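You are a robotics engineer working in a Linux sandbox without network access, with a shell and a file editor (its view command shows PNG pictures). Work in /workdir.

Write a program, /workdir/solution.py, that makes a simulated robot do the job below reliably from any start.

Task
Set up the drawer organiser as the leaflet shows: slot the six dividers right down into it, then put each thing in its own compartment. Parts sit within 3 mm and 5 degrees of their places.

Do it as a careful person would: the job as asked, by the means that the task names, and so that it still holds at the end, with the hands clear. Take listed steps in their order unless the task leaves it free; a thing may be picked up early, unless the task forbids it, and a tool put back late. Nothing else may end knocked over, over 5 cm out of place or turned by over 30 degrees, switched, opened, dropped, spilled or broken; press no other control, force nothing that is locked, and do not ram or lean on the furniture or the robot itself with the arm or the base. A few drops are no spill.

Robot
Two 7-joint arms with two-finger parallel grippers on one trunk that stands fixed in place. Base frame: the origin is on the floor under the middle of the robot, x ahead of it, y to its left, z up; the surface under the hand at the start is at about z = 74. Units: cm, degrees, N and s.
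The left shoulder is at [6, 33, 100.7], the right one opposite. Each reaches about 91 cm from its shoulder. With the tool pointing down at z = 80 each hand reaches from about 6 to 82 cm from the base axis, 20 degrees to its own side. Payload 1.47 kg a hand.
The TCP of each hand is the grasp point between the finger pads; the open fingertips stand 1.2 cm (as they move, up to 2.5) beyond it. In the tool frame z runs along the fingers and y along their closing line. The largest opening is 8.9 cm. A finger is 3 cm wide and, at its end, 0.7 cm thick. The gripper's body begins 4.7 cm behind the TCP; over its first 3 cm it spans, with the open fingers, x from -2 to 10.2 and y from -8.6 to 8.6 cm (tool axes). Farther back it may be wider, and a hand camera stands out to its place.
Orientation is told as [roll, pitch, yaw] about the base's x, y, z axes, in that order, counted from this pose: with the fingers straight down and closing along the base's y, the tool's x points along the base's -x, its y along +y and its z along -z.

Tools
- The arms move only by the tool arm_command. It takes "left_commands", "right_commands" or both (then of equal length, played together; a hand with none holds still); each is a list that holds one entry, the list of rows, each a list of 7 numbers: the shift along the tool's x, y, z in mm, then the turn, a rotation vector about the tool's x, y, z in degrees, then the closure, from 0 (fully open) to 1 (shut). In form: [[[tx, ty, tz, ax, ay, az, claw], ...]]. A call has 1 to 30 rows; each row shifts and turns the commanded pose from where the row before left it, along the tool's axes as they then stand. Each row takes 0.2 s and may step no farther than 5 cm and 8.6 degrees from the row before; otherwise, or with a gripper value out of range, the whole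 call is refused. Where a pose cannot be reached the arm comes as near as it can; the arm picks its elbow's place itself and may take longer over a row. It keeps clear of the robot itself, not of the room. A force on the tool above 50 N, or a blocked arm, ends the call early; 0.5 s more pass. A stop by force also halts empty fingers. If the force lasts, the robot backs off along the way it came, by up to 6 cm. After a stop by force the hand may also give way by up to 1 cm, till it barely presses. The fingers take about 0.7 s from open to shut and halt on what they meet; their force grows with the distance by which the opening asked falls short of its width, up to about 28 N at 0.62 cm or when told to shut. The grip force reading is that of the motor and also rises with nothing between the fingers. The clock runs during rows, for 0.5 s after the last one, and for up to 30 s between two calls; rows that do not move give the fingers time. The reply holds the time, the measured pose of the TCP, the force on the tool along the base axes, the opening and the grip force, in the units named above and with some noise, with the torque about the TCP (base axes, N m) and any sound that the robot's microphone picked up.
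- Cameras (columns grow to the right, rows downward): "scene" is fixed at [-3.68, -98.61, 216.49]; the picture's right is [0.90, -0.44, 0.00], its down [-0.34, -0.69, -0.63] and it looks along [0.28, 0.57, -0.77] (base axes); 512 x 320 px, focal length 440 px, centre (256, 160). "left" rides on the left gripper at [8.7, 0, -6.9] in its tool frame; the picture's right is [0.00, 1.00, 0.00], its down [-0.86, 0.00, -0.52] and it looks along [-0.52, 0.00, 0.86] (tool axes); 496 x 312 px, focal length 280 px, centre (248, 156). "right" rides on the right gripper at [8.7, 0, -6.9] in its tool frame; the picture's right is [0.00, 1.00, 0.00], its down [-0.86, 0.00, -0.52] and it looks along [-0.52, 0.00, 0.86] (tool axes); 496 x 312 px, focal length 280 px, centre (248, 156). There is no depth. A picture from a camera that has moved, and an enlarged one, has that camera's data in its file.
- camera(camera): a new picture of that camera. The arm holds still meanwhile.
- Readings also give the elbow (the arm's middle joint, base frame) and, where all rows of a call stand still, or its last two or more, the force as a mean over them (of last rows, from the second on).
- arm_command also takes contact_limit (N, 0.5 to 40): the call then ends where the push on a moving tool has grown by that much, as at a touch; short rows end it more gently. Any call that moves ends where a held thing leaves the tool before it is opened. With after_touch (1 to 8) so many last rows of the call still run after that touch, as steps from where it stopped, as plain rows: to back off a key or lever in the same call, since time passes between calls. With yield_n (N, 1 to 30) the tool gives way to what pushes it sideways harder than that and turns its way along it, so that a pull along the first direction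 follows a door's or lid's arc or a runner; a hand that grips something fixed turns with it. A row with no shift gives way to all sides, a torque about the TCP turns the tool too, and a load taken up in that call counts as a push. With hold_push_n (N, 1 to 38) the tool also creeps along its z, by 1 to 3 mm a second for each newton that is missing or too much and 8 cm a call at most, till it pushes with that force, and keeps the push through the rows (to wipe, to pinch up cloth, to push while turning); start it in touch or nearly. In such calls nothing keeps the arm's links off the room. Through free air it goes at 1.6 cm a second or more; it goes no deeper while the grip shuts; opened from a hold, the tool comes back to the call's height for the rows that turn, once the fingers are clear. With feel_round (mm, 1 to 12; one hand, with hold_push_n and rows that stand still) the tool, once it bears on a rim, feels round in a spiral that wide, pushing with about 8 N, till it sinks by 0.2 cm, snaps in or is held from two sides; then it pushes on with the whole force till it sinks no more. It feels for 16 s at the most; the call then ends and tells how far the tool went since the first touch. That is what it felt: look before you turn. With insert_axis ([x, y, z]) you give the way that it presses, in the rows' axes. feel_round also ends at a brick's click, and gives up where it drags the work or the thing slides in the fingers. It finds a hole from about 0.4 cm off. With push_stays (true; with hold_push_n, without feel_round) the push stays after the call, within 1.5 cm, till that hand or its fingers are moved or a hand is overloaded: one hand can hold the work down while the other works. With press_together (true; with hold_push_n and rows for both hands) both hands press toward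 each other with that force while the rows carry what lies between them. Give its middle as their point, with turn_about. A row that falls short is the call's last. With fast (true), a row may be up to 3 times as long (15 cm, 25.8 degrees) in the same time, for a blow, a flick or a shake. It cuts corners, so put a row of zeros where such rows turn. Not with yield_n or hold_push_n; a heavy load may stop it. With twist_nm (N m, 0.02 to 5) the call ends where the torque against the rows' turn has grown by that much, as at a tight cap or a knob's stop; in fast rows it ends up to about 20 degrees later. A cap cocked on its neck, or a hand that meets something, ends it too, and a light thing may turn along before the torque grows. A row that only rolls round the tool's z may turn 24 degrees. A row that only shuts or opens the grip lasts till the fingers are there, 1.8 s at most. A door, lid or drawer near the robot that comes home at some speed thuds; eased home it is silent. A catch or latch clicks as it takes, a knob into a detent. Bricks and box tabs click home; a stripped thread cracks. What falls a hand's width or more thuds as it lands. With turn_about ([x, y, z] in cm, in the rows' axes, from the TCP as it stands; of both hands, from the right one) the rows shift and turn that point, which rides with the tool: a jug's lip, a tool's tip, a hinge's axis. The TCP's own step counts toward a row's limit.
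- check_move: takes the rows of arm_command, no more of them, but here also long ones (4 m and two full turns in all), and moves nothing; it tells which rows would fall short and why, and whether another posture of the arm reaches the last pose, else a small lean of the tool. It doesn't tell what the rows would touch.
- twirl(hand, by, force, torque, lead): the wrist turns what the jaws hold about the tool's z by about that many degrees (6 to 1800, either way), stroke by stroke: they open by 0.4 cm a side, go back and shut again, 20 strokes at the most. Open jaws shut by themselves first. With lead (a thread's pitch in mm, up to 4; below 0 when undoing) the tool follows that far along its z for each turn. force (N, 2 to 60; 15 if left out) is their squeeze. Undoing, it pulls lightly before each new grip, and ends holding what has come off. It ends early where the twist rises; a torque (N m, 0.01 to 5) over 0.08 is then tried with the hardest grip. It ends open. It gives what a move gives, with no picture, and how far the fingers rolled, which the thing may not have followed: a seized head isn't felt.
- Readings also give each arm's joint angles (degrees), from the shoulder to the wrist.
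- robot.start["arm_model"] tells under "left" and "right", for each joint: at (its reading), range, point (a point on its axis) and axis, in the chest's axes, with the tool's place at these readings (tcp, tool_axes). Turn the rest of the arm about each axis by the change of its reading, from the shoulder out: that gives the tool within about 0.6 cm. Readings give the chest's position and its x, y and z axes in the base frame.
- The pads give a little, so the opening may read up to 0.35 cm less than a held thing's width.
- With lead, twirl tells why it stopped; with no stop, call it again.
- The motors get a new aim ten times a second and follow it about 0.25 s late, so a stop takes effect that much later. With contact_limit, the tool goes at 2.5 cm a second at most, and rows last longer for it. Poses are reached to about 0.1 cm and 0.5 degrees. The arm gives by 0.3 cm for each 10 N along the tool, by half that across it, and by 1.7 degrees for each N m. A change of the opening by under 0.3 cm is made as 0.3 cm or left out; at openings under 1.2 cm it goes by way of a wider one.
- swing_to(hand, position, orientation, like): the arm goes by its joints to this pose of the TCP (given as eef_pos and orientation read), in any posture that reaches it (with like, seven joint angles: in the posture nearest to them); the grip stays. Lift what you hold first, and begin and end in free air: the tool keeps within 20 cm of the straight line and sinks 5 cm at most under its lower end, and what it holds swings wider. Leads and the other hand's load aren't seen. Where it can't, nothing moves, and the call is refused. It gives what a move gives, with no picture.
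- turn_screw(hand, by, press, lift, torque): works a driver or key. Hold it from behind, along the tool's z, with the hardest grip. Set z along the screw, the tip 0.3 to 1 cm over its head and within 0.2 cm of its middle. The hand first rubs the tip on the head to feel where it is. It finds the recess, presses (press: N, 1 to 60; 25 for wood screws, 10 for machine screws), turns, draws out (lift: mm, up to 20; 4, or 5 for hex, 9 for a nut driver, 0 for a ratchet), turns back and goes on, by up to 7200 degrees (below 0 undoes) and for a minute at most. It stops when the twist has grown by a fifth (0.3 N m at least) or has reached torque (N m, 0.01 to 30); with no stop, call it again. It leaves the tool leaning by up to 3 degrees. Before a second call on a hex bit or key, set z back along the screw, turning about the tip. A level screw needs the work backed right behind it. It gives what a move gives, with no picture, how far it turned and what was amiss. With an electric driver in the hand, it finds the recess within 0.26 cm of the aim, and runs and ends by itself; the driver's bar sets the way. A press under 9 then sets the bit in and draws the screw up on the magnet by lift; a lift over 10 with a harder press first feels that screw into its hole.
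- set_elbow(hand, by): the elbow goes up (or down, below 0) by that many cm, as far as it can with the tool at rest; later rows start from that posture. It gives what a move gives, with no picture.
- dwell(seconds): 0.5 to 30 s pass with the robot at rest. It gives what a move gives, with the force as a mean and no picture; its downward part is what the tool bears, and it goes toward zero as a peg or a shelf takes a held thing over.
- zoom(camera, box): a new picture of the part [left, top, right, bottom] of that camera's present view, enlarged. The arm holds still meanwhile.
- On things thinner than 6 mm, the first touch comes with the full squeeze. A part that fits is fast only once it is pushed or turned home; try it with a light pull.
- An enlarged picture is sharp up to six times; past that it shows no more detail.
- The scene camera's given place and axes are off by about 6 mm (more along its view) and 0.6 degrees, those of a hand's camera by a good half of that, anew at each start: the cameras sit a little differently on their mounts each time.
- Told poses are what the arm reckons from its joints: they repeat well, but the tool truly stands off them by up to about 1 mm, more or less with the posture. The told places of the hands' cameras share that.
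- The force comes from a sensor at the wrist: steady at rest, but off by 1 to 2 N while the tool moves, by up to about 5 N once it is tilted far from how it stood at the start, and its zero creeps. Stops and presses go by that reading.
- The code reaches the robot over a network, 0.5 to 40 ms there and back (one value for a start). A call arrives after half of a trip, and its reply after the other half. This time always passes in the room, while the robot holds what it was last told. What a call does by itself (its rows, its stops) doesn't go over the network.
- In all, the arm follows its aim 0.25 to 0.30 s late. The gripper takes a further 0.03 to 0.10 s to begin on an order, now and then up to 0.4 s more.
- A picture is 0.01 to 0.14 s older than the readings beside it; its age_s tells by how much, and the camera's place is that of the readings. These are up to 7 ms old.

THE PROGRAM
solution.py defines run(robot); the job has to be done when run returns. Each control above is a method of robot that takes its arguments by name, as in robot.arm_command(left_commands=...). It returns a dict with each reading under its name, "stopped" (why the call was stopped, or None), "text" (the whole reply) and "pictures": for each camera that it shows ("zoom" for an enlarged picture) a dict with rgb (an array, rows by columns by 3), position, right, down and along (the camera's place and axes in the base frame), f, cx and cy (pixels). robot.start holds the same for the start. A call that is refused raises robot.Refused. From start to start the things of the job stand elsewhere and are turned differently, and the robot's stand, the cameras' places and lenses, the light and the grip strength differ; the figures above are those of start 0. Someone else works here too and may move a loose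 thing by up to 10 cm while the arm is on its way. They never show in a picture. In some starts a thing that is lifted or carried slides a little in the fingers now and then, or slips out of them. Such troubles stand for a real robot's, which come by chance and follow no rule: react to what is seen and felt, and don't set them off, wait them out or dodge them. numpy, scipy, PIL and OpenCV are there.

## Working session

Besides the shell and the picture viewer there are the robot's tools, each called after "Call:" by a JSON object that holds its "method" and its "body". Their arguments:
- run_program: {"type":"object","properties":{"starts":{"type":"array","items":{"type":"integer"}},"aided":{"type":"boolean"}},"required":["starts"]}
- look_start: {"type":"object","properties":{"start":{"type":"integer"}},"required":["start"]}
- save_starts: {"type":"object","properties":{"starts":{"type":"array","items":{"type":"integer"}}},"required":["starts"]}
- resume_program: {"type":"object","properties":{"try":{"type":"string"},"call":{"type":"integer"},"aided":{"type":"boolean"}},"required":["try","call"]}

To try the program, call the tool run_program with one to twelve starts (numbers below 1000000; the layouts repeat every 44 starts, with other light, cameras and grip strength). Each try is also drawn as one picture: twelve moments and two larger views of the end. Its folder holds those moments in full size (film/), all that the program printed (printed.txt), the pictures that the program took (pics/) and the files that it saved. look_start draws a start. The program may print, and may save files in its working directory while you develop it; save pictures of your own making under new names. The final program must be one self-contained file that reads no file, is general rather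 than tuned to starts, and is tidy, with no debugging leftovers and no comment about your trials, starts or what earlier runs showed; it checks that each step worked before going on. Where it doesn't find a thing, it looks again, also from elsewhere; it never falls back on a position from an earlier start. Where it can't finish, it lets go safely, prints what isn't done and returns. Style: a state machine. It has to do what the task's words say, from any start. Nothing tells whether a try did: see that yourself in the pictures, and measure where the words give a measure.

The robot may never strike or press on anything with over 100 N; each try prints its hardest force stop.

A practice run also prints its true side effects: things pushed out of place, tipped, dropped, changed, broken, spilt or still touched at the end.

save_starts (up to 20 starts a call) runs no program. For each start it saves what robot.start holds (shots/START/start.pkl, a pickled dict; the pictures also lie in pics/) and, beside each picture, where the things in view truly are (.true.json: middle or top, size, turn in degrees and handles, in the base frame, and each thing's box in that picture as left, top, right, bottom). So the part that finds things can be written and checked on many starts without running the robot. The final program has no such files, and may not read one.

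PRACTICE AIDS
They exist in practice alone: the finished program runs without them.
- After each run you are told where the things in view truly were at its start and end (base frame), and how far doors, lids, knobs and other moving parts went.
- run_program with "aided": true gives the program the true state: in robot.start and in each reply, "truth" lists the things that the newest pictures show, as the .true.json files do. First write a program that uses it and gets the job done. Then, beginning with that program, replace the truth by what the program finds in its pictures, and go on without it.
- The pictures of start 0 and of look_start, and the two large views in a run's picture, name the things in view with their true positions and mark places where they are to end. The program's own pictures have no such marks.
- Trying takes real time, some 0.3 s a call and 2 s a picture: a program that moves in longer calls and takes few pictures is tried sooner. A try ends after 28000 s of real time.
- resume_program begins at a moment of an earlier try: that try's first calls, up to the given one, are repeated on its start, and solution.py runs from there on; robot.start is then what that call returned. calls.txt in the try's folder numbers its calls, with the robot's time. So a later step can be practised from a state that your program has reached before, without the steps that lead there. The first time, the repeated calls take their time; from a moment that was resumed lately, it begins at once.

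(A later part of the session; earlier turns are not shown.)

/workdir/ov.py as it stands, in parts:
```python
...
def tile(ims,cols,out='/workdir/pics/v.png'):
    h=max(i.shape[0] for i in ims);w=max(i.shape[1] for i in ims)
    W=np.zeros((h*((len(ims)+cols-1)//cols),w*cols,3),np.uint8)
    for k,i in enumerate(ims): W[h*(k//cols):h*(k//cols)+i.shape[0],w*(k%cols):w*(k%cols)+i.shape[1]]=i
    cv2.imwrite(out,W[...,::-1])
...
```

Call:
{"method": "run_program", "body": {"starts": [0,2,3,6,8,11,12,13], "aided": true}}

```text
start 0: the program ran to its end; ended at 83 s after 51 calls; force stops 0; side effects: none; picture: runs/008_start0/film.png
truly, at the start (base frame, cm): drawer organiser middle [45.9, 5.0, 75.8], turned -90.0 degrees; long divider middle [49.5, 43.5, 76.0], turned 0.0 degrees; long divider middle [49.5, 40.3, 76.0], turned 0.0 degrees; cross divider middle [49.5, 37.1, 76.0], turned 0.0 degrees; cross divider middle [49.5, 33.9, 76.0], turned 0.0 degrees; cross divider middle [49.5, 30.7, 76.0], turned 0.0 degrees; short divider middle [49.5, 27.5, 76.0], turned 0.0 degrees; memo cube middle [45.2, -27.1, 76.5], turned 46.0 degrees; staple box middle [63.0, -6.7, 76.1], turned -87.0 degrees; paper clip tub middle [36.0, -37.2, 76.4], turned -12.0 degrees; hole punch middle [55.8, -17.7, 76.6], turned 2.0 degrees; address stamp middle [47.7, -37.0, 77.3], turned -68.0 degrees; correction fluid bottle middle [62.4, -1.1, 77.7], turned -57.0 degrees; battery carton middle [37.3, -28.2, 77.0], turned -100.0 degrees; paste pot middle [65.5, 13.6, 77.0], turned -74.0 degrees; block rubber middle [57.4, -36.3, 75.4], turned -113.0 degrees
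truly, at the end (base frame, cm): drawer organiser middle [45.9, 5.0, 75.8], turned -90.0 degrees; long divider middle [49.5, 43.5, 76.0], turned 0.0 degrees; long divider middle [49.5, 40.3, 76.0], turned 0.0 degrees; cross divider middle [49.5, 37.1, 76.0], turned 0.0 degrees; cross divider middle [49.5, 33.9, 76.0], turned 0.0 degrees; cross divider middle [49.5, 30.7, 76.0], turned 0.0 degrees; short divider middle [49.5, 27.5, 76.0], turned 0.0 degrees; memo cube middle [45.2, -27.1, 76.5], turned 46.0 degrees; paper clip tub middle [36.0, -37.2, 76.4], turned -12.0 degrees; hole punch middle [55.8, -17.7, 76.6], turned 2.0 degrees; address stamp middle [47.7, -37.0, 77.3], turned -68.0 degrees; correction fluid bottle middle [62.4, -1.1, 77.7], turned -57.0 degrees; battery carton middle [37.3, -28.2, 77.0], turned -100.0 degrees; paste pot middle [65.5, 13.6, 77.0], turned -74.0 degrees; block rubber middle [57.4, -36.3, 75.4], turned -113.0 degrees; washi tape roll middle [57.1, -27.0, 75.9], turned -88.0 degrees

start 2: the program ran to its end; ended at 84 s after 51 calls; force stops 0; side effects: none; picture: runs/008_start2/film.png
truly, at the start (base frame, cm): drawer organiser middle [52.0, 4.4, 75.8], turned -90.0 degrees; long divider middle [59.5, 38.5, 76.0], turned 0.0 degrees; long divider middle [59.5, 35.3, 76.0], turned 0.0 degrees; cross divider middle [59.5, 32.1, 76.0], turned 0.0 degrees; cross divider middle [59.5, 28.9, 76.0], turned 0.0 degrees; cross divider middle [59.5, 25.7, 76.0], turned 0.0 degrees; short divider middle [59.5, 22.5, 76.0], turned 0.0 degrees; memo cube middle [58.7, -31.0, 76.5], turned -81.0 degrees; staple box middle [73.0, -11.7, 76.1], turned -87.0 degrees; paper clip tub middle [49.3, -40.2, 76.4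], turned -90.0 degrees; hole punch middle [67.8, -21.2, 76.6], turned 0.0 degrees; address stamp middle [59.0, -40.2, 77.3], turned -70.0 degrees; correction fluid bottle middle [73.0, -4.7, 77.7], turned -90.0 degrees; battery carton middle [49.0, -31.0, 77.0], turned -102.0 degrees; paste pot middle [73.0, 9.3, 77.0], turned -90.0 degrees; block rubber middle [66.1, -41.1, 75.4], turned -56.0 degrees
truly, at the end (base frame, cm): drawer organiser middle [52.0, 4.4, 75.8], turned -90.0 degrees; long divider middle [59.5, 38.5, 76.0], turned 0.0 degrees; long divider middle [59.5, 35.3, 76.0], turned 0.0 degrees; cross divider middle [59.5, 32.1, 76.0], turned 0.0 degrees; cross divider middle [59.5, 28.9, 76.0], turned 0.0 degrees; cross divider middle [59.5, 25.7, 76.0], turned 0.0 degrees; short divider middle [59.5, 22.5, 76.0], turned 0.0 degrees; staple box middle [73.0, -11.7, 76.1], turned -87.0 degrees; paper clip tub middle [49.3, -40.2, 76.4], turned -90.0 degrees; address stamp middle [59.0, -40.2, 77.3], turned -70.0 degrees; correction fluid bottle middle [73.0, -4.7, 77.7], turned -90.0 degrees; paste pot middle [73.0, 9.3, 77.0], turned -90.0 degrees; block rubber middle [66.1, -41.1, 75.4], turned -56.0 degrees; washi tape roll middle [68.8, -30.5, 75.9], turned -90.0 degrees; drawing pin box middle [73.0, 16.3, 76.1], turned -86.0 degrees; stamp tin middle [74.9, 2.2, 75.6], turned 163.0 degrees

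start 3: the program ran to its end; ended at 84 s after 51 calls; force stops 0; side effects: none; picture: runs/008_start3/film.png
truly, at the start (base frame, cm): drawer organiser middle [52.8, 7.8, 75.8], turned -87.0 degrees; long divider middle [59.5, 43.5, 76.0], turned 0.0 degrees; long divider middle [59.5, 40.3, 76.0], turned 0.0 degrees; cross divider middle [59.5, 37.1, 76.0], turned 0.0 degrees; cross divider middle [59.5, 33.9, 76.0], turned 0.0 degrees; cross divider middle [59.5, 30.7, 76.0], turned 0.0 degrees; short divider middle [59.5, 27.5, 76.0], turned 0.0 degrees; memo cube middle [58.7, -26.0, 76.5], turned -81.0 degrees; staple box middle [73.0, -6.7, 76.1], turned -87.0 degrees; paper clip tub middle [49.3, -35.2, 76.4], turned -90.0 degrees; hole punch middle [67.8, -16.2, 76.6], turned 0.0 degrees; address stamp middle [59.0, -35.2, 77.3], turned -70.0 degrees; correction fluid bottle middle [73.0, 0.3, 77.7], turned -90.0 degrees; battery carton middle [49.0, -26.0, 77.0], turned -102.0 degrees; paste pot middle [75.8, 14.9, 77.0], turned -146.0 degrees; block rubber middle [68.8, -34.8, 75.4], turned -115.0 degrees
truly, at the end (base frame, cm): drawer organiser middle [52.8, 7.8, 75.8], turned -87.0 degrees; long divider middle [59.5, 43.5, 76.0], turned 0.0 degrees; long divider middle [59.5, 40.3, 76.0], turned 0.0 degrees; cross divider middle [59.5, 37.1, 76.0], turned 0.0 degrees; cross divider middle [59.5, 33.9, 76.0], turned 0.0 degrees; cross divider middle [59.5, 30.7, 76.0], turned 0.0 degrees; short divider middle [59.5, 27.5, 76.0], turned 0.0 degrees; memo cube middle [58.7, -26.0, 76.5], turned -81.0 degrees; staple box middle [73.0, -6.7, 76.1], turned -87.0 degrees; paper clip tub middle [49.3, -35.2, 76.4], turned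 -90.0 degrees; address stamp middle [59.0, -35.2, 77.3], turned -70.0 degrees; correction fluid bottle middle [73.0, 0.3, 77.7], turned -90.0 degrees; paste pot middle [75.8, 14.9, 77.0], turned -146.0 degrees; block rubber middle [68.8, -34.8, 75.4], turned -115.0 degrees; washi tape roll middle [68.8, -25.5, 75.9], turned -90.0 degrees; drawing pin box middle [73.0, 21.3, 76.1], turned -86.0 degrees

start 6: the program ran to its end; ended at 86 s after 51 calls; force stops 0; side effects: none; picture: runs/008_start6/film.png
truly, at the start (base frame, cm): drawer organiser middle [42.9, 15.1, 75.8], turned -93.0 degrees; long divider middle [47.5, 54.4, 76.0], turned -1.0 degrees; long divider middle [47.5, 51.2, 76.0], turned -1.0 degrees; cross divider middle [47.5, 48.0, 76.0], turned -1.0 degrees; cross divider middle [47.4, 44.8, 76.0], turned -1.0 degrees; cross divider middle [47.4, 41.6, 76.0], turned -1.0 degrees; short divider middle [47.4, 38.4, 76.0], turned -1.0 degrees; memo cube middle [46.7, -17.1, 76.5], turned -79.0 degrees; staple box middle [63.0, 3.3, 76.1], turned -87.0 degrees; paper clip tub middle [37.7, -26.7, 76.4], turned -88.0 degrees; hole punch middle [55.4, -7.0, 76.6], turned 2.0 degrees; address stamp middle [47.3, -26.3, 77.3], turned -68.0 degrees; correction fluid bottle middle [61.9, 8.4, 77.7], turned -87.0 degrees; battery carton middle [37.0, -17.5, 77.0], turned -100.0 degrees; paste pot middle [63.0, 24.3, 77.0], turned -90.0 degrees; block rubber middle [57.1, -25.6, 75.4], turned -113.0 degrees
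truly, at the end (base frame, cm): drawer organiser middle [42.9, 15.1, 75.8], turned -93.0 degrees; long divider middle [47.5, 54.4, 76.0], turned -1.0 degrees; long divider middle [47.5, 51.2, 76.0], turned -1.0 degrees; cross divider middle [47.5, 48.0, 76.0], turned -1.0 degrees; cross divider middle [47.4, 44.8, 76.0], turned -1.0 degrees; cross divider middle [47.4, 41.6, 76.0], turned -1.0 degrees; short divider middle [47.4, 38.4, 76.0], turned -1.0 degrees; memo cube middle [46.7, -17.1, 76.5], turned -79.0 degrees; staple box middle [63.0, 3.3, 76.1], turned -87.0 degrees; paper clip tub middle [37.7, -26.7, 76.4], turned -88.0 degrees; hole punch middle [55.4, -7.0, 76.6], turned 2.0 degrees; address stamp middle [47.3, -26.3, 77.3], turned -68.0 degrees; correction fluid bottle middle [61.9, 8.4, 77.7], turned -87.0 degrees; battery carton middle [37.0, -17.5, 77.0], turned -100.0 degrees; paste pot middle [63.0, 24.3, 77.0], turned -90.0 degrees; block rubber middle [57.1, -25.6, 75.4], turned -113.0 degrees

start 8: the program ran to its end; ended at 85 s after 51 calls; force stops 0; side effects: none; picture: runs/008_start8/film.png
truly, at the start (base frame, cm): drawer organiser middle [54.9, 13.4, 75.8], turned -91.0 degrees; long divider middle [59.5, 48.5, 76.0], turned 0.0 degrees; long divider middle [59.5, 45.3, 76.0], turned 0.0 degrees; cross divider middle [59.5, 42.1, 76.0], turned 0.0 degrees; cross divider middle [59.5, 38.9, 76.0], turned 0.0 degrees; cross divider middle [59.5, 35.7, 76.0], turned 0.0 degrees; short divider middle [59.5, 32.5, 76.0], turned 0.0 degrees; memo cube middle [54.5, -20.6, 76.5], turned 154.0 degrees; staple box middle [73.0, -1.7, 76.1], turned -87.0 degrees; paper clip tub middle [46.5, -30.7, 76.4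], turned -90.0 degrees; hole punch middle [65.0, -11.7, 76.6], turned 0.0 degrees; address stamp middle [56.2, -30.7, 77.3], turned -70.0 degrees; correction fluid bottle middle [73.0, 5.3, 77.7], turned -90.0 degrees; battery carton middle [46.2, -21.5, 77.0], turned -102.0 degrees; paste pot middle [73.0, 19.3, 77.0], turned -90.0 degrees; block rubber middle [66.0, -30.3, 75.4], turned -115.0 degrees
truly, at the end (base frame, cm): drawer organiser middle [54.9, 13.4, 75.8], turned -91.0 degrees; long divider middle [59.5, 48.5, 76.0], turned 0.0 degrees; long divider middle [59.5, 45.3, 76.0], turned 0.0 degrees; cross divider middle [59.5, 42.1, 76.0], turned 0.0 degrees; cross divider middle [59.5, 38.9, 76.0], turned 0.0 degrees; cross divider middle [59.5, 35.7, 76.0], turned 0.0 degrees; short divider middle [59.5, 32.5, 76.0], turned 0.0 degrees; staple box middle [73.0, -1.7, 76.1], turned -87.0 degrees; paper clip tub middle [46.5, -30.7, 76.4], turned -90.0 degrees; hole punch middle [65.0, -11.7, 76.6], turned 0.0 degrees; address stamp middle [56.2, -30.7, 77.3], turned -70.0 degrees; correction fluid bottle middle [73.0, 5.3, 77.7], turned -90.0 degrees; battery carton middle [46.2, -21.5, 77.0], turned -102.0 degrees; paste pot middle [73.0, 19.3, 77.0], turned -90.0 degrees; block rubber middle [66.0, -30.3, 75.4], turned -115.0 degrees; washi tape roll middle [65.7, -22.6, 75.9], turned -178.0 degrees

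start 11: the program crashed; ended at 44 s after 28 calls; force stops 0; side effects: none; picture: runs/008_start11/film.png
truly, at the start (base frame, cm): drawer organiser middle [48.3, -4.3, 75.8], turned 89.0 degrees; long divider middle [53.2, 34.4, 76.0], turned 2.0 degrees; long divider middle [53.3, 31.2, 76.0], turned 2.0 degrees; cross divider middle [53.4, 28.0, 76.0], turned 2.0 degrees; cross divider middle [53.5, 24.8, 76.0], turned 2.0 degrees; cross divider middle [53.6, 21.6, 76.0], turned 2.0 degrees; short divider middle [53.7, 18.4, 76.0], turned 2.0 degrees; memo cube middle [53.7, -36.0, 76.5], turned -81.0 degrees; staple box middle [68.0, -16.7, 76.1], turned -87.0 degrees; paper clip tub middle [44.3, -45.2, 76.4], turned -90.0 degrees; hole punch middle [62.8, -26.2, 76.6], turned 0.0 degrees; address stamp middle [54.0, -45.2, 77.3], turned -70.0 degrees; correction fluid bottle middle [68.0, -9.7, 77.7], turned -90.0 degrees; battery carton middle [44.0, -36.0, 77.0], turned -102.0 degrees; paste pot middle [68.0, 4.3, 77.0], turned -90.0 degrees; block rubber middle [64.0, -46.7, 75.4], turned 108.0 degrees
truly, at the end (base frame, cm): drawer organiser middle [48.3, -4.3, 75.8], turned 89.0 degrees; long divider middle [53.2, 34.4, 76.0], turned 2.0 degrees; long divider middle [53.3, 31.2, 76.0], turned 2.0 degrees; cross divider middle [53.4, 28.0, 76.0], turned 2.0 degrees; cross divider middle [53.5, 24.8, 76.0], turned 2.0 degrees; cross divider middle [53.6, 21.6, 76.0], turned 2.0 degrees; short divider middle [53.7, 18.4, 76.0], turned 2.0 degrees; memo cube middle [53.7, -36.0, 76.5], turned -81.0 degrees; staple box middle [68.0, -16.7, 76.1], turned -87.0 degrees; paper clip tub middle [44.3, -45.2, 76.4], turned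 -90.0 degrees; hole punch middle [62.8, -26.2, 76.6], turned 0.0 degrees; address stamp middle [54.0, -45.2, 77.3], turned -70.0 degrees; correction fluid bottle middle [68.0, -9.7, 77.7], turned -90.0 degrees; battery carton middle [44.0, -36.0, 77.0], turned -102.0 degrees; paste pot middle [68.0, 4.3, 77.0], turned -90.0 degrees; block rubber middle [64.0, -46.7, 75.4], turned 108.0 degrees
Traceback (most recent call last):
  File "solution.py", line 108, in run
    R.look('cal',C+[2,0,24],-180,11); R.look('cal',C+[0,-9,20],-270,28); R.look('cal',C+[0,9,20],-90,28); R.look('cal',C+[0,0,32],-90,5);R.look('cal',C+[-7,0,22],-10,25)
    ~~~~~~^^^^^^^^^^^^^^^^^^^^^^^^^^
  File "solution.py", line 91, in look
    s.go(q); r=s.robot.camera(camera=s.name)
    ~~~~^^^
  File "solution.py", line 78, in go
    for i in range(0,len(rows),30): s.last=s.robot.arm_command(**{n+'_commands':[rows[i:i+30]]})
                                           ~~~~~~~~~~~~~~~~~~~^^^^^^^^^^^^^^^^^^^^^^^^^^^^^^^^^^
Refused: row 1 steps farther than a row can; nothing moved

start 12: the program ran to its end; ended at 84 s after 51 calls; force stops 0; side effects: none; picture: runs/008_start12/film.png
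truly, at the start (base frame, cm): drawer organiser middle [54.3, -4.0, 75.8], turned -83.0 degrees; long divider middle [58.2, 33.9, 76.0], turned 0.0 degrees; long divider middle [58.2, 30.7, 76.0], turned 0.0 degrees; cross divider middle [58.2, 27.5, 76.0], turned 0.0 degrees; cross divider middle [58.2, 24.3, 76.0], turned 0.0 degrees; cross divider middle [58.3, 21.1, 76.0], turned 0.0 degrees; short divider middle [58.3, 17.9, 76.0], turned 0.0 degrees; memo cube middle [57.5, -37.5, 76.5], turned 89.0 degrees; staple box middle [71.6, -15.1, 76.1], turned 78.0 degrees; paper clip tub middle [48.6, -46.3, 76.4], turned -95.0 degrees; hole punch middle [68.8, -29.1, 76.6], turned -5.0 degrees; address stamp middle [58.2, -47.2, 77.3], turned -75.0 degrees; correction fluid bottle middle [73.0, -9.7, 77.7], turned -90.0 degrees; battery carton middle [48.9, -34.4, 77.0], turned 28.0 degrees; paste pot middle [73.0, 4.3, 77.0], turned -90.0 degrees; block rubber middle [66.5, -46.6, 75.4], turned -30.0 degrees
truly, at the end (base frame, cm): drawer organiser middle [54.3, -4.0, 75.8], turned -83.0 degrees; long divider middle [58.2, 33.9, 76.0], turned 0.0 degrees; long divider middle [58.2, 30.7, 76.0], turned 0.0 degrees; cross divider middle [58.2, 27.5, 76.0], turned 0.0 degrees; cross divider middle [58.2, 24.3, 76.0], turned 0.0 degrees; cross divider middle [58.3, 21.1, 76.0], turned 0.0 degrees; short divider middle [58.3, 17.9, 76.0], turned 0.0 degrees; memo cube middle [57.5, -37.5, 76.5], turned 89.0 degrees; staple box middle [71.6, -15.1, 76.1], turned 78.0 degrees; paper clip tub middle [48.6, -46.3, 76.4], turned -95.0 degrees; hole punch middle [68.8, -29.1, 76.6], turned -5.0 degrees; address stamp middle [58.2, -47.2, 77.3], turned -75.0 degrees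; correction fluid bottle middle [73.0, -9.7, 77.7], turned -90.0 degrees; battery carton middle [48.9, -34.4, 77.0], turned 28.0 degrees; paste pot middle [73.0, 4.3, 77.0], turned -90.0 degrees; block rubber middle [66.5, -46.6, 75.4], turned -30.0 degrees

start 13: the program ran to its end; ended at 84 s after 51 calls; force stops 0; side effects: none; picture: runs/008_start13/film.png
truly, at the start (base frame, cm): drawer organiser middle [55.3, 14.0, 75.8], turned -94.0 degrees; long divider middle [59.5, 53.5, 76.0], turned 0.0 degrees; long divider middle [59.5, 50.3, 76.0], turned 0.0 degrees; cross divider middle [59.5, 47.1, 76.0], turned 0.0 degrees; cross divider middle [59.5, 43.9, 76.0], turned 0.0 degrees; cross divider middle [59.5, 40.7, 76.0], turned 0.0 degrees; short divider middle [59.5, 37.5, 76.0], turned 0.0 degrees; memo cube middle [52.4, -19.6, 76.5], turned 92.0 degrees; staple box middle [73.0, 3.3, 76.1], turned -87.0 degrees; paper clip tub middle [48.6, -27.7, 76.4], turned -89.0 degrees; hole punch middle [66.8, -8.4, 76.6], turned 1.0 degrees; address stamp middle [60.4, -18.1, 77.3], turned 96.0 degrees; correction fluid bottle middle [76.0, 8.9, 77.7], turned -64.0 degrees; battery carton middle [45.5, -20.1, 77.0], turned 100.0 degrees; paste pot middle [73.0, 24.3, 77.0], turned -90.0 degrees; block rubber middle [68.1, -27.0, 75.4], turned -114.0 degrees
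truly, at the end (base frame, cm): drawer organiser middle [55.3, 14.0, 75.8], turned -94.0 degrees; long divider middle [59.5, 53.5, 76.0], turned 0.0 degrees; long divider middle [59.5, 50.3, 76.0], turned 0.0 degrees; cross divider middle [59.5, 47.1, 76.0], turned 0.0 degrees; cross divider middle [59.5, 43.9, 76.0], turned 0.0 degrees; cross divider middle [59.5, 40.7, 76.0], turned 0.0 degrees; short divider middle [59.5, 37.5, 76.0], turned 0.0 degrees; memo cube middle [52.4, -19.6, 76.5], turned 92.0 degrees; staple box middle [73.0, 3.3, 76.1], turned -87.0 degrees; paper clip tub middle [48.6, -27.7, 76.4], turned -89.0 degrees; hole punch middle [66.8, -8.4, 76.6], turned 1.0 degrees; address stamp middle [60.4, -18.1, 77.3], turned 96.0 degrees; correction fluid bottle middle [76.0, 8.9, 77.7], turned -64.0 degrees; battery carton middle [45.5, -20.1, 77.0], turned 100.0 degrees; paste pot middle [73.0, 24.3, 77.0], turned -90.0 degrees; block rubber middle [68.1, -27.0, 75.4], turned -114.0 degrees
```

```bash
cd /workdir; ls runs; cat runs/*_start13/log.txt | cut -c1-130
```

```text
002_start1
003_start17
004_start17
005_start17
006_start1
007_start1
008_start0
008_start11
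008_start12
008_start13
008_start2
008_start3
008_start6
008_start8
right [ 32. -45. 105. -90.   0.] 0.02 [6.9, -42.5, -22.2, 136.2, -14.7, 84.0, -98.4] None
left [ 40.  30. 105.  90.   0.] 0.06 [15.3, -27.3, -8.0, 128.9, -3.8, 78.2, -81.2] None
left [ 49.3  18.  108.  180.   26.1] 0.13 [-0.7, -23.9, 20.3, 129.5, -0.5, 48.3, 20.0] None
left [ 51.5  14.   92.1 180.   20.1] 0.11 [-3.8, -3.3, 28.4, 134.7, -13.1, 30.7, 35.2] None
left [ 55.3  14.7  90.2 270.    3.1] 0.12 [1.0, 16.4, 22.4, 108.2, -10.6, 58.3, 118.1] None
left [55.3 13.3 90.2 90.   3.1] 0.06 [-24.6, 21.2, 50.1, 110.0, -16.2, 55.6, -57.5] None
left [55.3 18.7 99.6 90.  26.1] 0.05 [-51.6, 8.4, 60.5, 111.0, 20.8, 62.3, -90.8] None
left [55.4 17.3 91.8 25.   6.1] 0.06 [-35.7, 27.7, 60.6, 103.9, -20.7, 67.9, -123.6] None
left [69.3 29.6 96.  90.  21.1] 0.07 [-32.9, 41.1, 44.2, 73.5, -6.6, 72.9, -85.0] None
left [ 71.   20.   95.8 180.   23.1] 0.06 [-3.8, 24.0, 18.8, 96.0, -18.8, 40.0, 24.1] None
left [ 57.6  43.7  98.  180.   19.1] 0.06 [-26.0, -1.8, 12.9, 123.2, 7.0, 40.2, -17.7] None
left [ 63.   40.7  89.5 180.    0. ] 0.08 [-19.1, 24.5, 13.5, 97.4, -6.4, 58.9, -3.6] None
left [ 68.3  50.3  93.5 180.    0. ] 0.13 [-23.9, 38.1, 12.7, 69.2, -8.0, 73.5, -11.6] None
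left [ 32.  48. 105.  90.   0.] 0.25 [-34.0, -35.5, 3.3, 134.7, 1.9, 80.7, -121.4] None
right [  49.3  -20.   108.  -180.    26.1] 0.17 [-5.7, -25.6, 22.0, 130.6, 2.9, 48.5, 14.9] None
right [  51.5   14.    92.1 -180.    20.1] 0.08 [19.6, 35.6, 40.8, 87.8, -46.3, 58.9, 75.6] None
right [  55.3   13.3   90.2 -270.     3.1] 0.03 [30.4, 53.2, 28.6, 52.1, -25.0, 81.8, 143.1] None
right [ 55.3  14.7  90.2 -90.    3.1] 0.04 [17.2, 58.6, 55.1, 57.1, -43.4, 79.9, -29.1] None
right [ 55.3   9.3  99.6 -90.   26.1] 0.08 [-17.4, 49.8, 76.9, 87.1, -34.7, 59.4, -32.7] None
right [ 55.4  11.9  91.8 -10.    6.1] 0.09 [15.5, 63.8, 65.6, 48.8, -49.1, 92.8, -111.1] None
right [ 57.3 -19.2  97.5 -20.   16.1] 0.1 [-38.3, 53.4, 82.9, 80.6, -38.7, 98.3, -118.9] None
right [ 60.3 -17.9  97.2 -90.   19.1] 0.04 [-52.0, 43.0, 80.0, 98.6, -27.0, 66.2, -58.7] None
right [  71.     4.    95.8 -180.    23.1] 0.13 [15.3, 48.7, 32.8, 59.1, -42.4, 62.1, 50.0] None
right [  59.4  -17.    97.2 -180.    19.1] 0.06 [-24.9, 6.3, 44.4, 116.7, -15.9, 41.5, 28.9] None
right [ 66.8  -8.4  88.7 -90.    0. ] 0.09 [-5.4, 51.1, 47.0, 68.3, -36.0, 75.1, -50.5] None
right [  60.4  -18.1   89.4 -140.     0. ] 0.15 [-23.6, 29.3, 46.2, 100.2, -24.0, 60.4, -9.3] None
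right [ 68.1 -27.   87.5 -60.    0. ] 0.05 [-31.0, 48.5, 54.3, 81.1, -39.8, 71.1, -93.0] None
```

```bash
cd /workdir; tail -4 runs/008_start11/log.txt | cut -c1-200
python3 - <<'E'
from ov import *
R=pickle.load(open('runs/008_start3/rec.pkl','rb'))
tile([cv2.resize(r['rgb'],None,fx=.6,fy=.6,interpolation=cv2.INTER_AREA) for r in R],5)
E
```

```text
left [ 57.1  21.6  89.5 180.    0. ] 0.04 [-37.2, 23.9, 55.6, 110.3, -23.4, 57.9, 29.1] None
left [ 62.4  31.2  93.5 180.    0. ] 0.11 [-41.4, 29.1, 52.9, 96.1, -24.4, 67.4, 17.8] None
left [ 32.  48. 105.  90.   0.] 0.2 [-55.5, -37.4, 18.9, 133.8, 11.1, 82.3, -131.9] None
right [  49.3  -20.   108.  -180.    26.1] 26.66 [-153.3, -103.5, 24.8, 121.6, 56.5, 154.2, 175.4] None
```

View /workdir/pics/v.png

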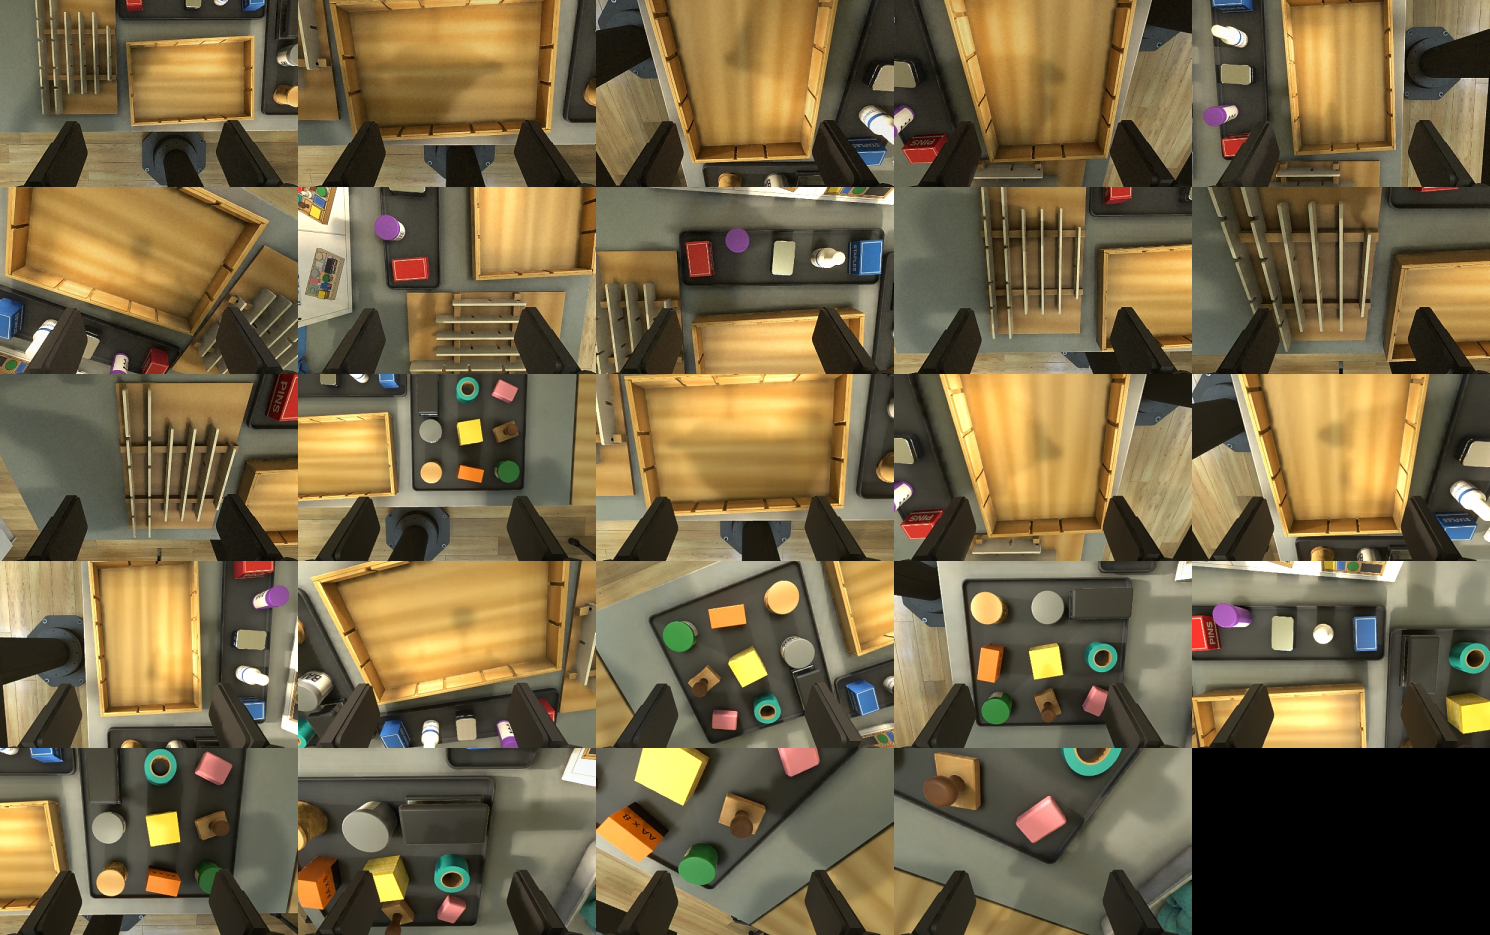

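```bash
cd /workdir; head -1 runs/008_start11/log.txt; python3 -c "
import pickle
for s in range(20):
    d=pickle.load(open(f'shots/{s}/start.pkl','rb')); print(s,d['left_joint angles'],d['right_joint angles'],d['left_orientation'][2],d['right_orientation'][2])
"
```

```text
right [ 32. -45. 105. -90.   0.] 0.09 [-132.9, -91.7, 37.3, 128.4, 52.2, 129.7, 175.2] None
0 [122.2, -33.6, -98.4, 95.6, -33.7, 80.7, -151.6] [85.1, -23.2, -49.8, 113.0, -17.7, 82.7, -140.0] 0.1 0.0
1 [67.2, -26.0, -50.7, 123.7, -20.6, 74.6, -154.7] [37.9, -11.6, 0.9, 112.1, 0.2, 79.5, -141.2] 0.0 0.0
2 [61.1, -23.9, -22.5, 119.8, -9.0, 82.4, -138.5] [78.2, -34.4, -44.0, 118.6, -23.2, 87.8, -139.4] 0.0 0.0
3 [87.0, -30.8, -63.0, 119.6, -27.9, 77.2, -145.5] [79.5, -32.9, -45.8, 120.2, -23.1, 84.5, -138.9] 0.1 0.0
4 [46.8, -36.7, -25.7, 125.0, -15.0, 88.9, -154.0] [47.9, -17.0, -10.2, 118.6, -3.1, 78.2, -141.4] 0.0 0.1
5 [38.9, -15.8, -14.7, 125.5, -4.2, 69.9, -153.8] [83.1, -21.6, -51.0, 121.9, -17.4, 73.0, -140.6] 0.1 0.0
6 [75.2, -26.3, -61.2, 119.2, -23.8, 75.5, -157.0] [43.0, -8.6, -13.9, 111.9, -2.2, 76.4, -150.2] 0.0 -0.1
7 [35.5, -28.3, -17.0, 129.4, -8.1, 77.9, -157.8] [86.5, -20.7, -51.5, 113.6, -16.4, 79.9, -140.2] 0.0 0.0
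8 [59.0, -29.1, -21.9, 121.4, -10.5, 85.8, -139.6] [85.1, -24.7, -50.7, 117.6, -19.2, 79.2, -139.2] 0.0 0.0
9 [80.8, -21.4, -58.2, 123.1, -19.5, 69.6, -148.7] [83.3, -16.6, -50.7, 118.2, -13.4, 73.0, -142.1] -0.1 0.0
10 [38.0, -20.6, -15.3, 121.7, -5.4, 78.4, -155.3] [85.7, -22.2, -50.5, 113.5, -17.1, 81.5, -140.1] 0.0 0.1
11 [28.9, -0.9, 4.0, 109.5, 0.1, 71.4, -147.1] [-65.3, -38.9, 52.9, 127.3, 30.6, 80.1, 154.9] 0.1 0.0
12 [40.0, -9.5, -12.5, 121.5, -2.2, 67.7, -151.4] [88.7, -46.3, -62.9, 127.2, -40.7, 81.0, -137.0] 0.1 -0.1
13 [33.9, -17.6, -16.6, 125.5, -5.2, 71.5, -160.3] [42.5, -8.1, -13.5, 116.0, -2.0, 71.9, -150.3] 0.0 0.0
14 [52.9, -25.0, -27.2, 117.6, -11.2, 85.0, -151.1] [82.9, -22.6, -51.5, 124.1, -18.6, 71.4, -140.3] 0.1 0.1
15 [40.0, -11.1, -13.0, 120.4, -2.6, 70.4, -151.8] [83.2, -26.7, -48.2, 115.3, -19.7, 83.5, -139.5] 0.1 0.0
16 [36.8, -22.6, -15.1, 118.9, -5.8, 83.1, -156.4] [83.7, -15.5, -70.4, 118.4, -15.8, 67.7, -159.9] 0.1 0.0
17 [38.2, -20.6, -16.0, 125.8, -5.8, 74.0, -155.2] [61.7, -22.0, -22.6, 119.1, -8.4, 81.5, -138.3] 0.0 0.1
18 [39.8, -13.0, -13.5, 118.6, -3.1, 73.9, -152.3] [78.6, -34.9, -43.9, 117.4, -23.3, 89.3, -139.3] 0.1 0.0
19 [59.8, -33.9, -32.9, 121.3, -17.6, 88.2, -147.9] [23.6, 0.5, 4.4, 102.8, 0.0, 76.6, -152.0] 0.0 0.0
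```

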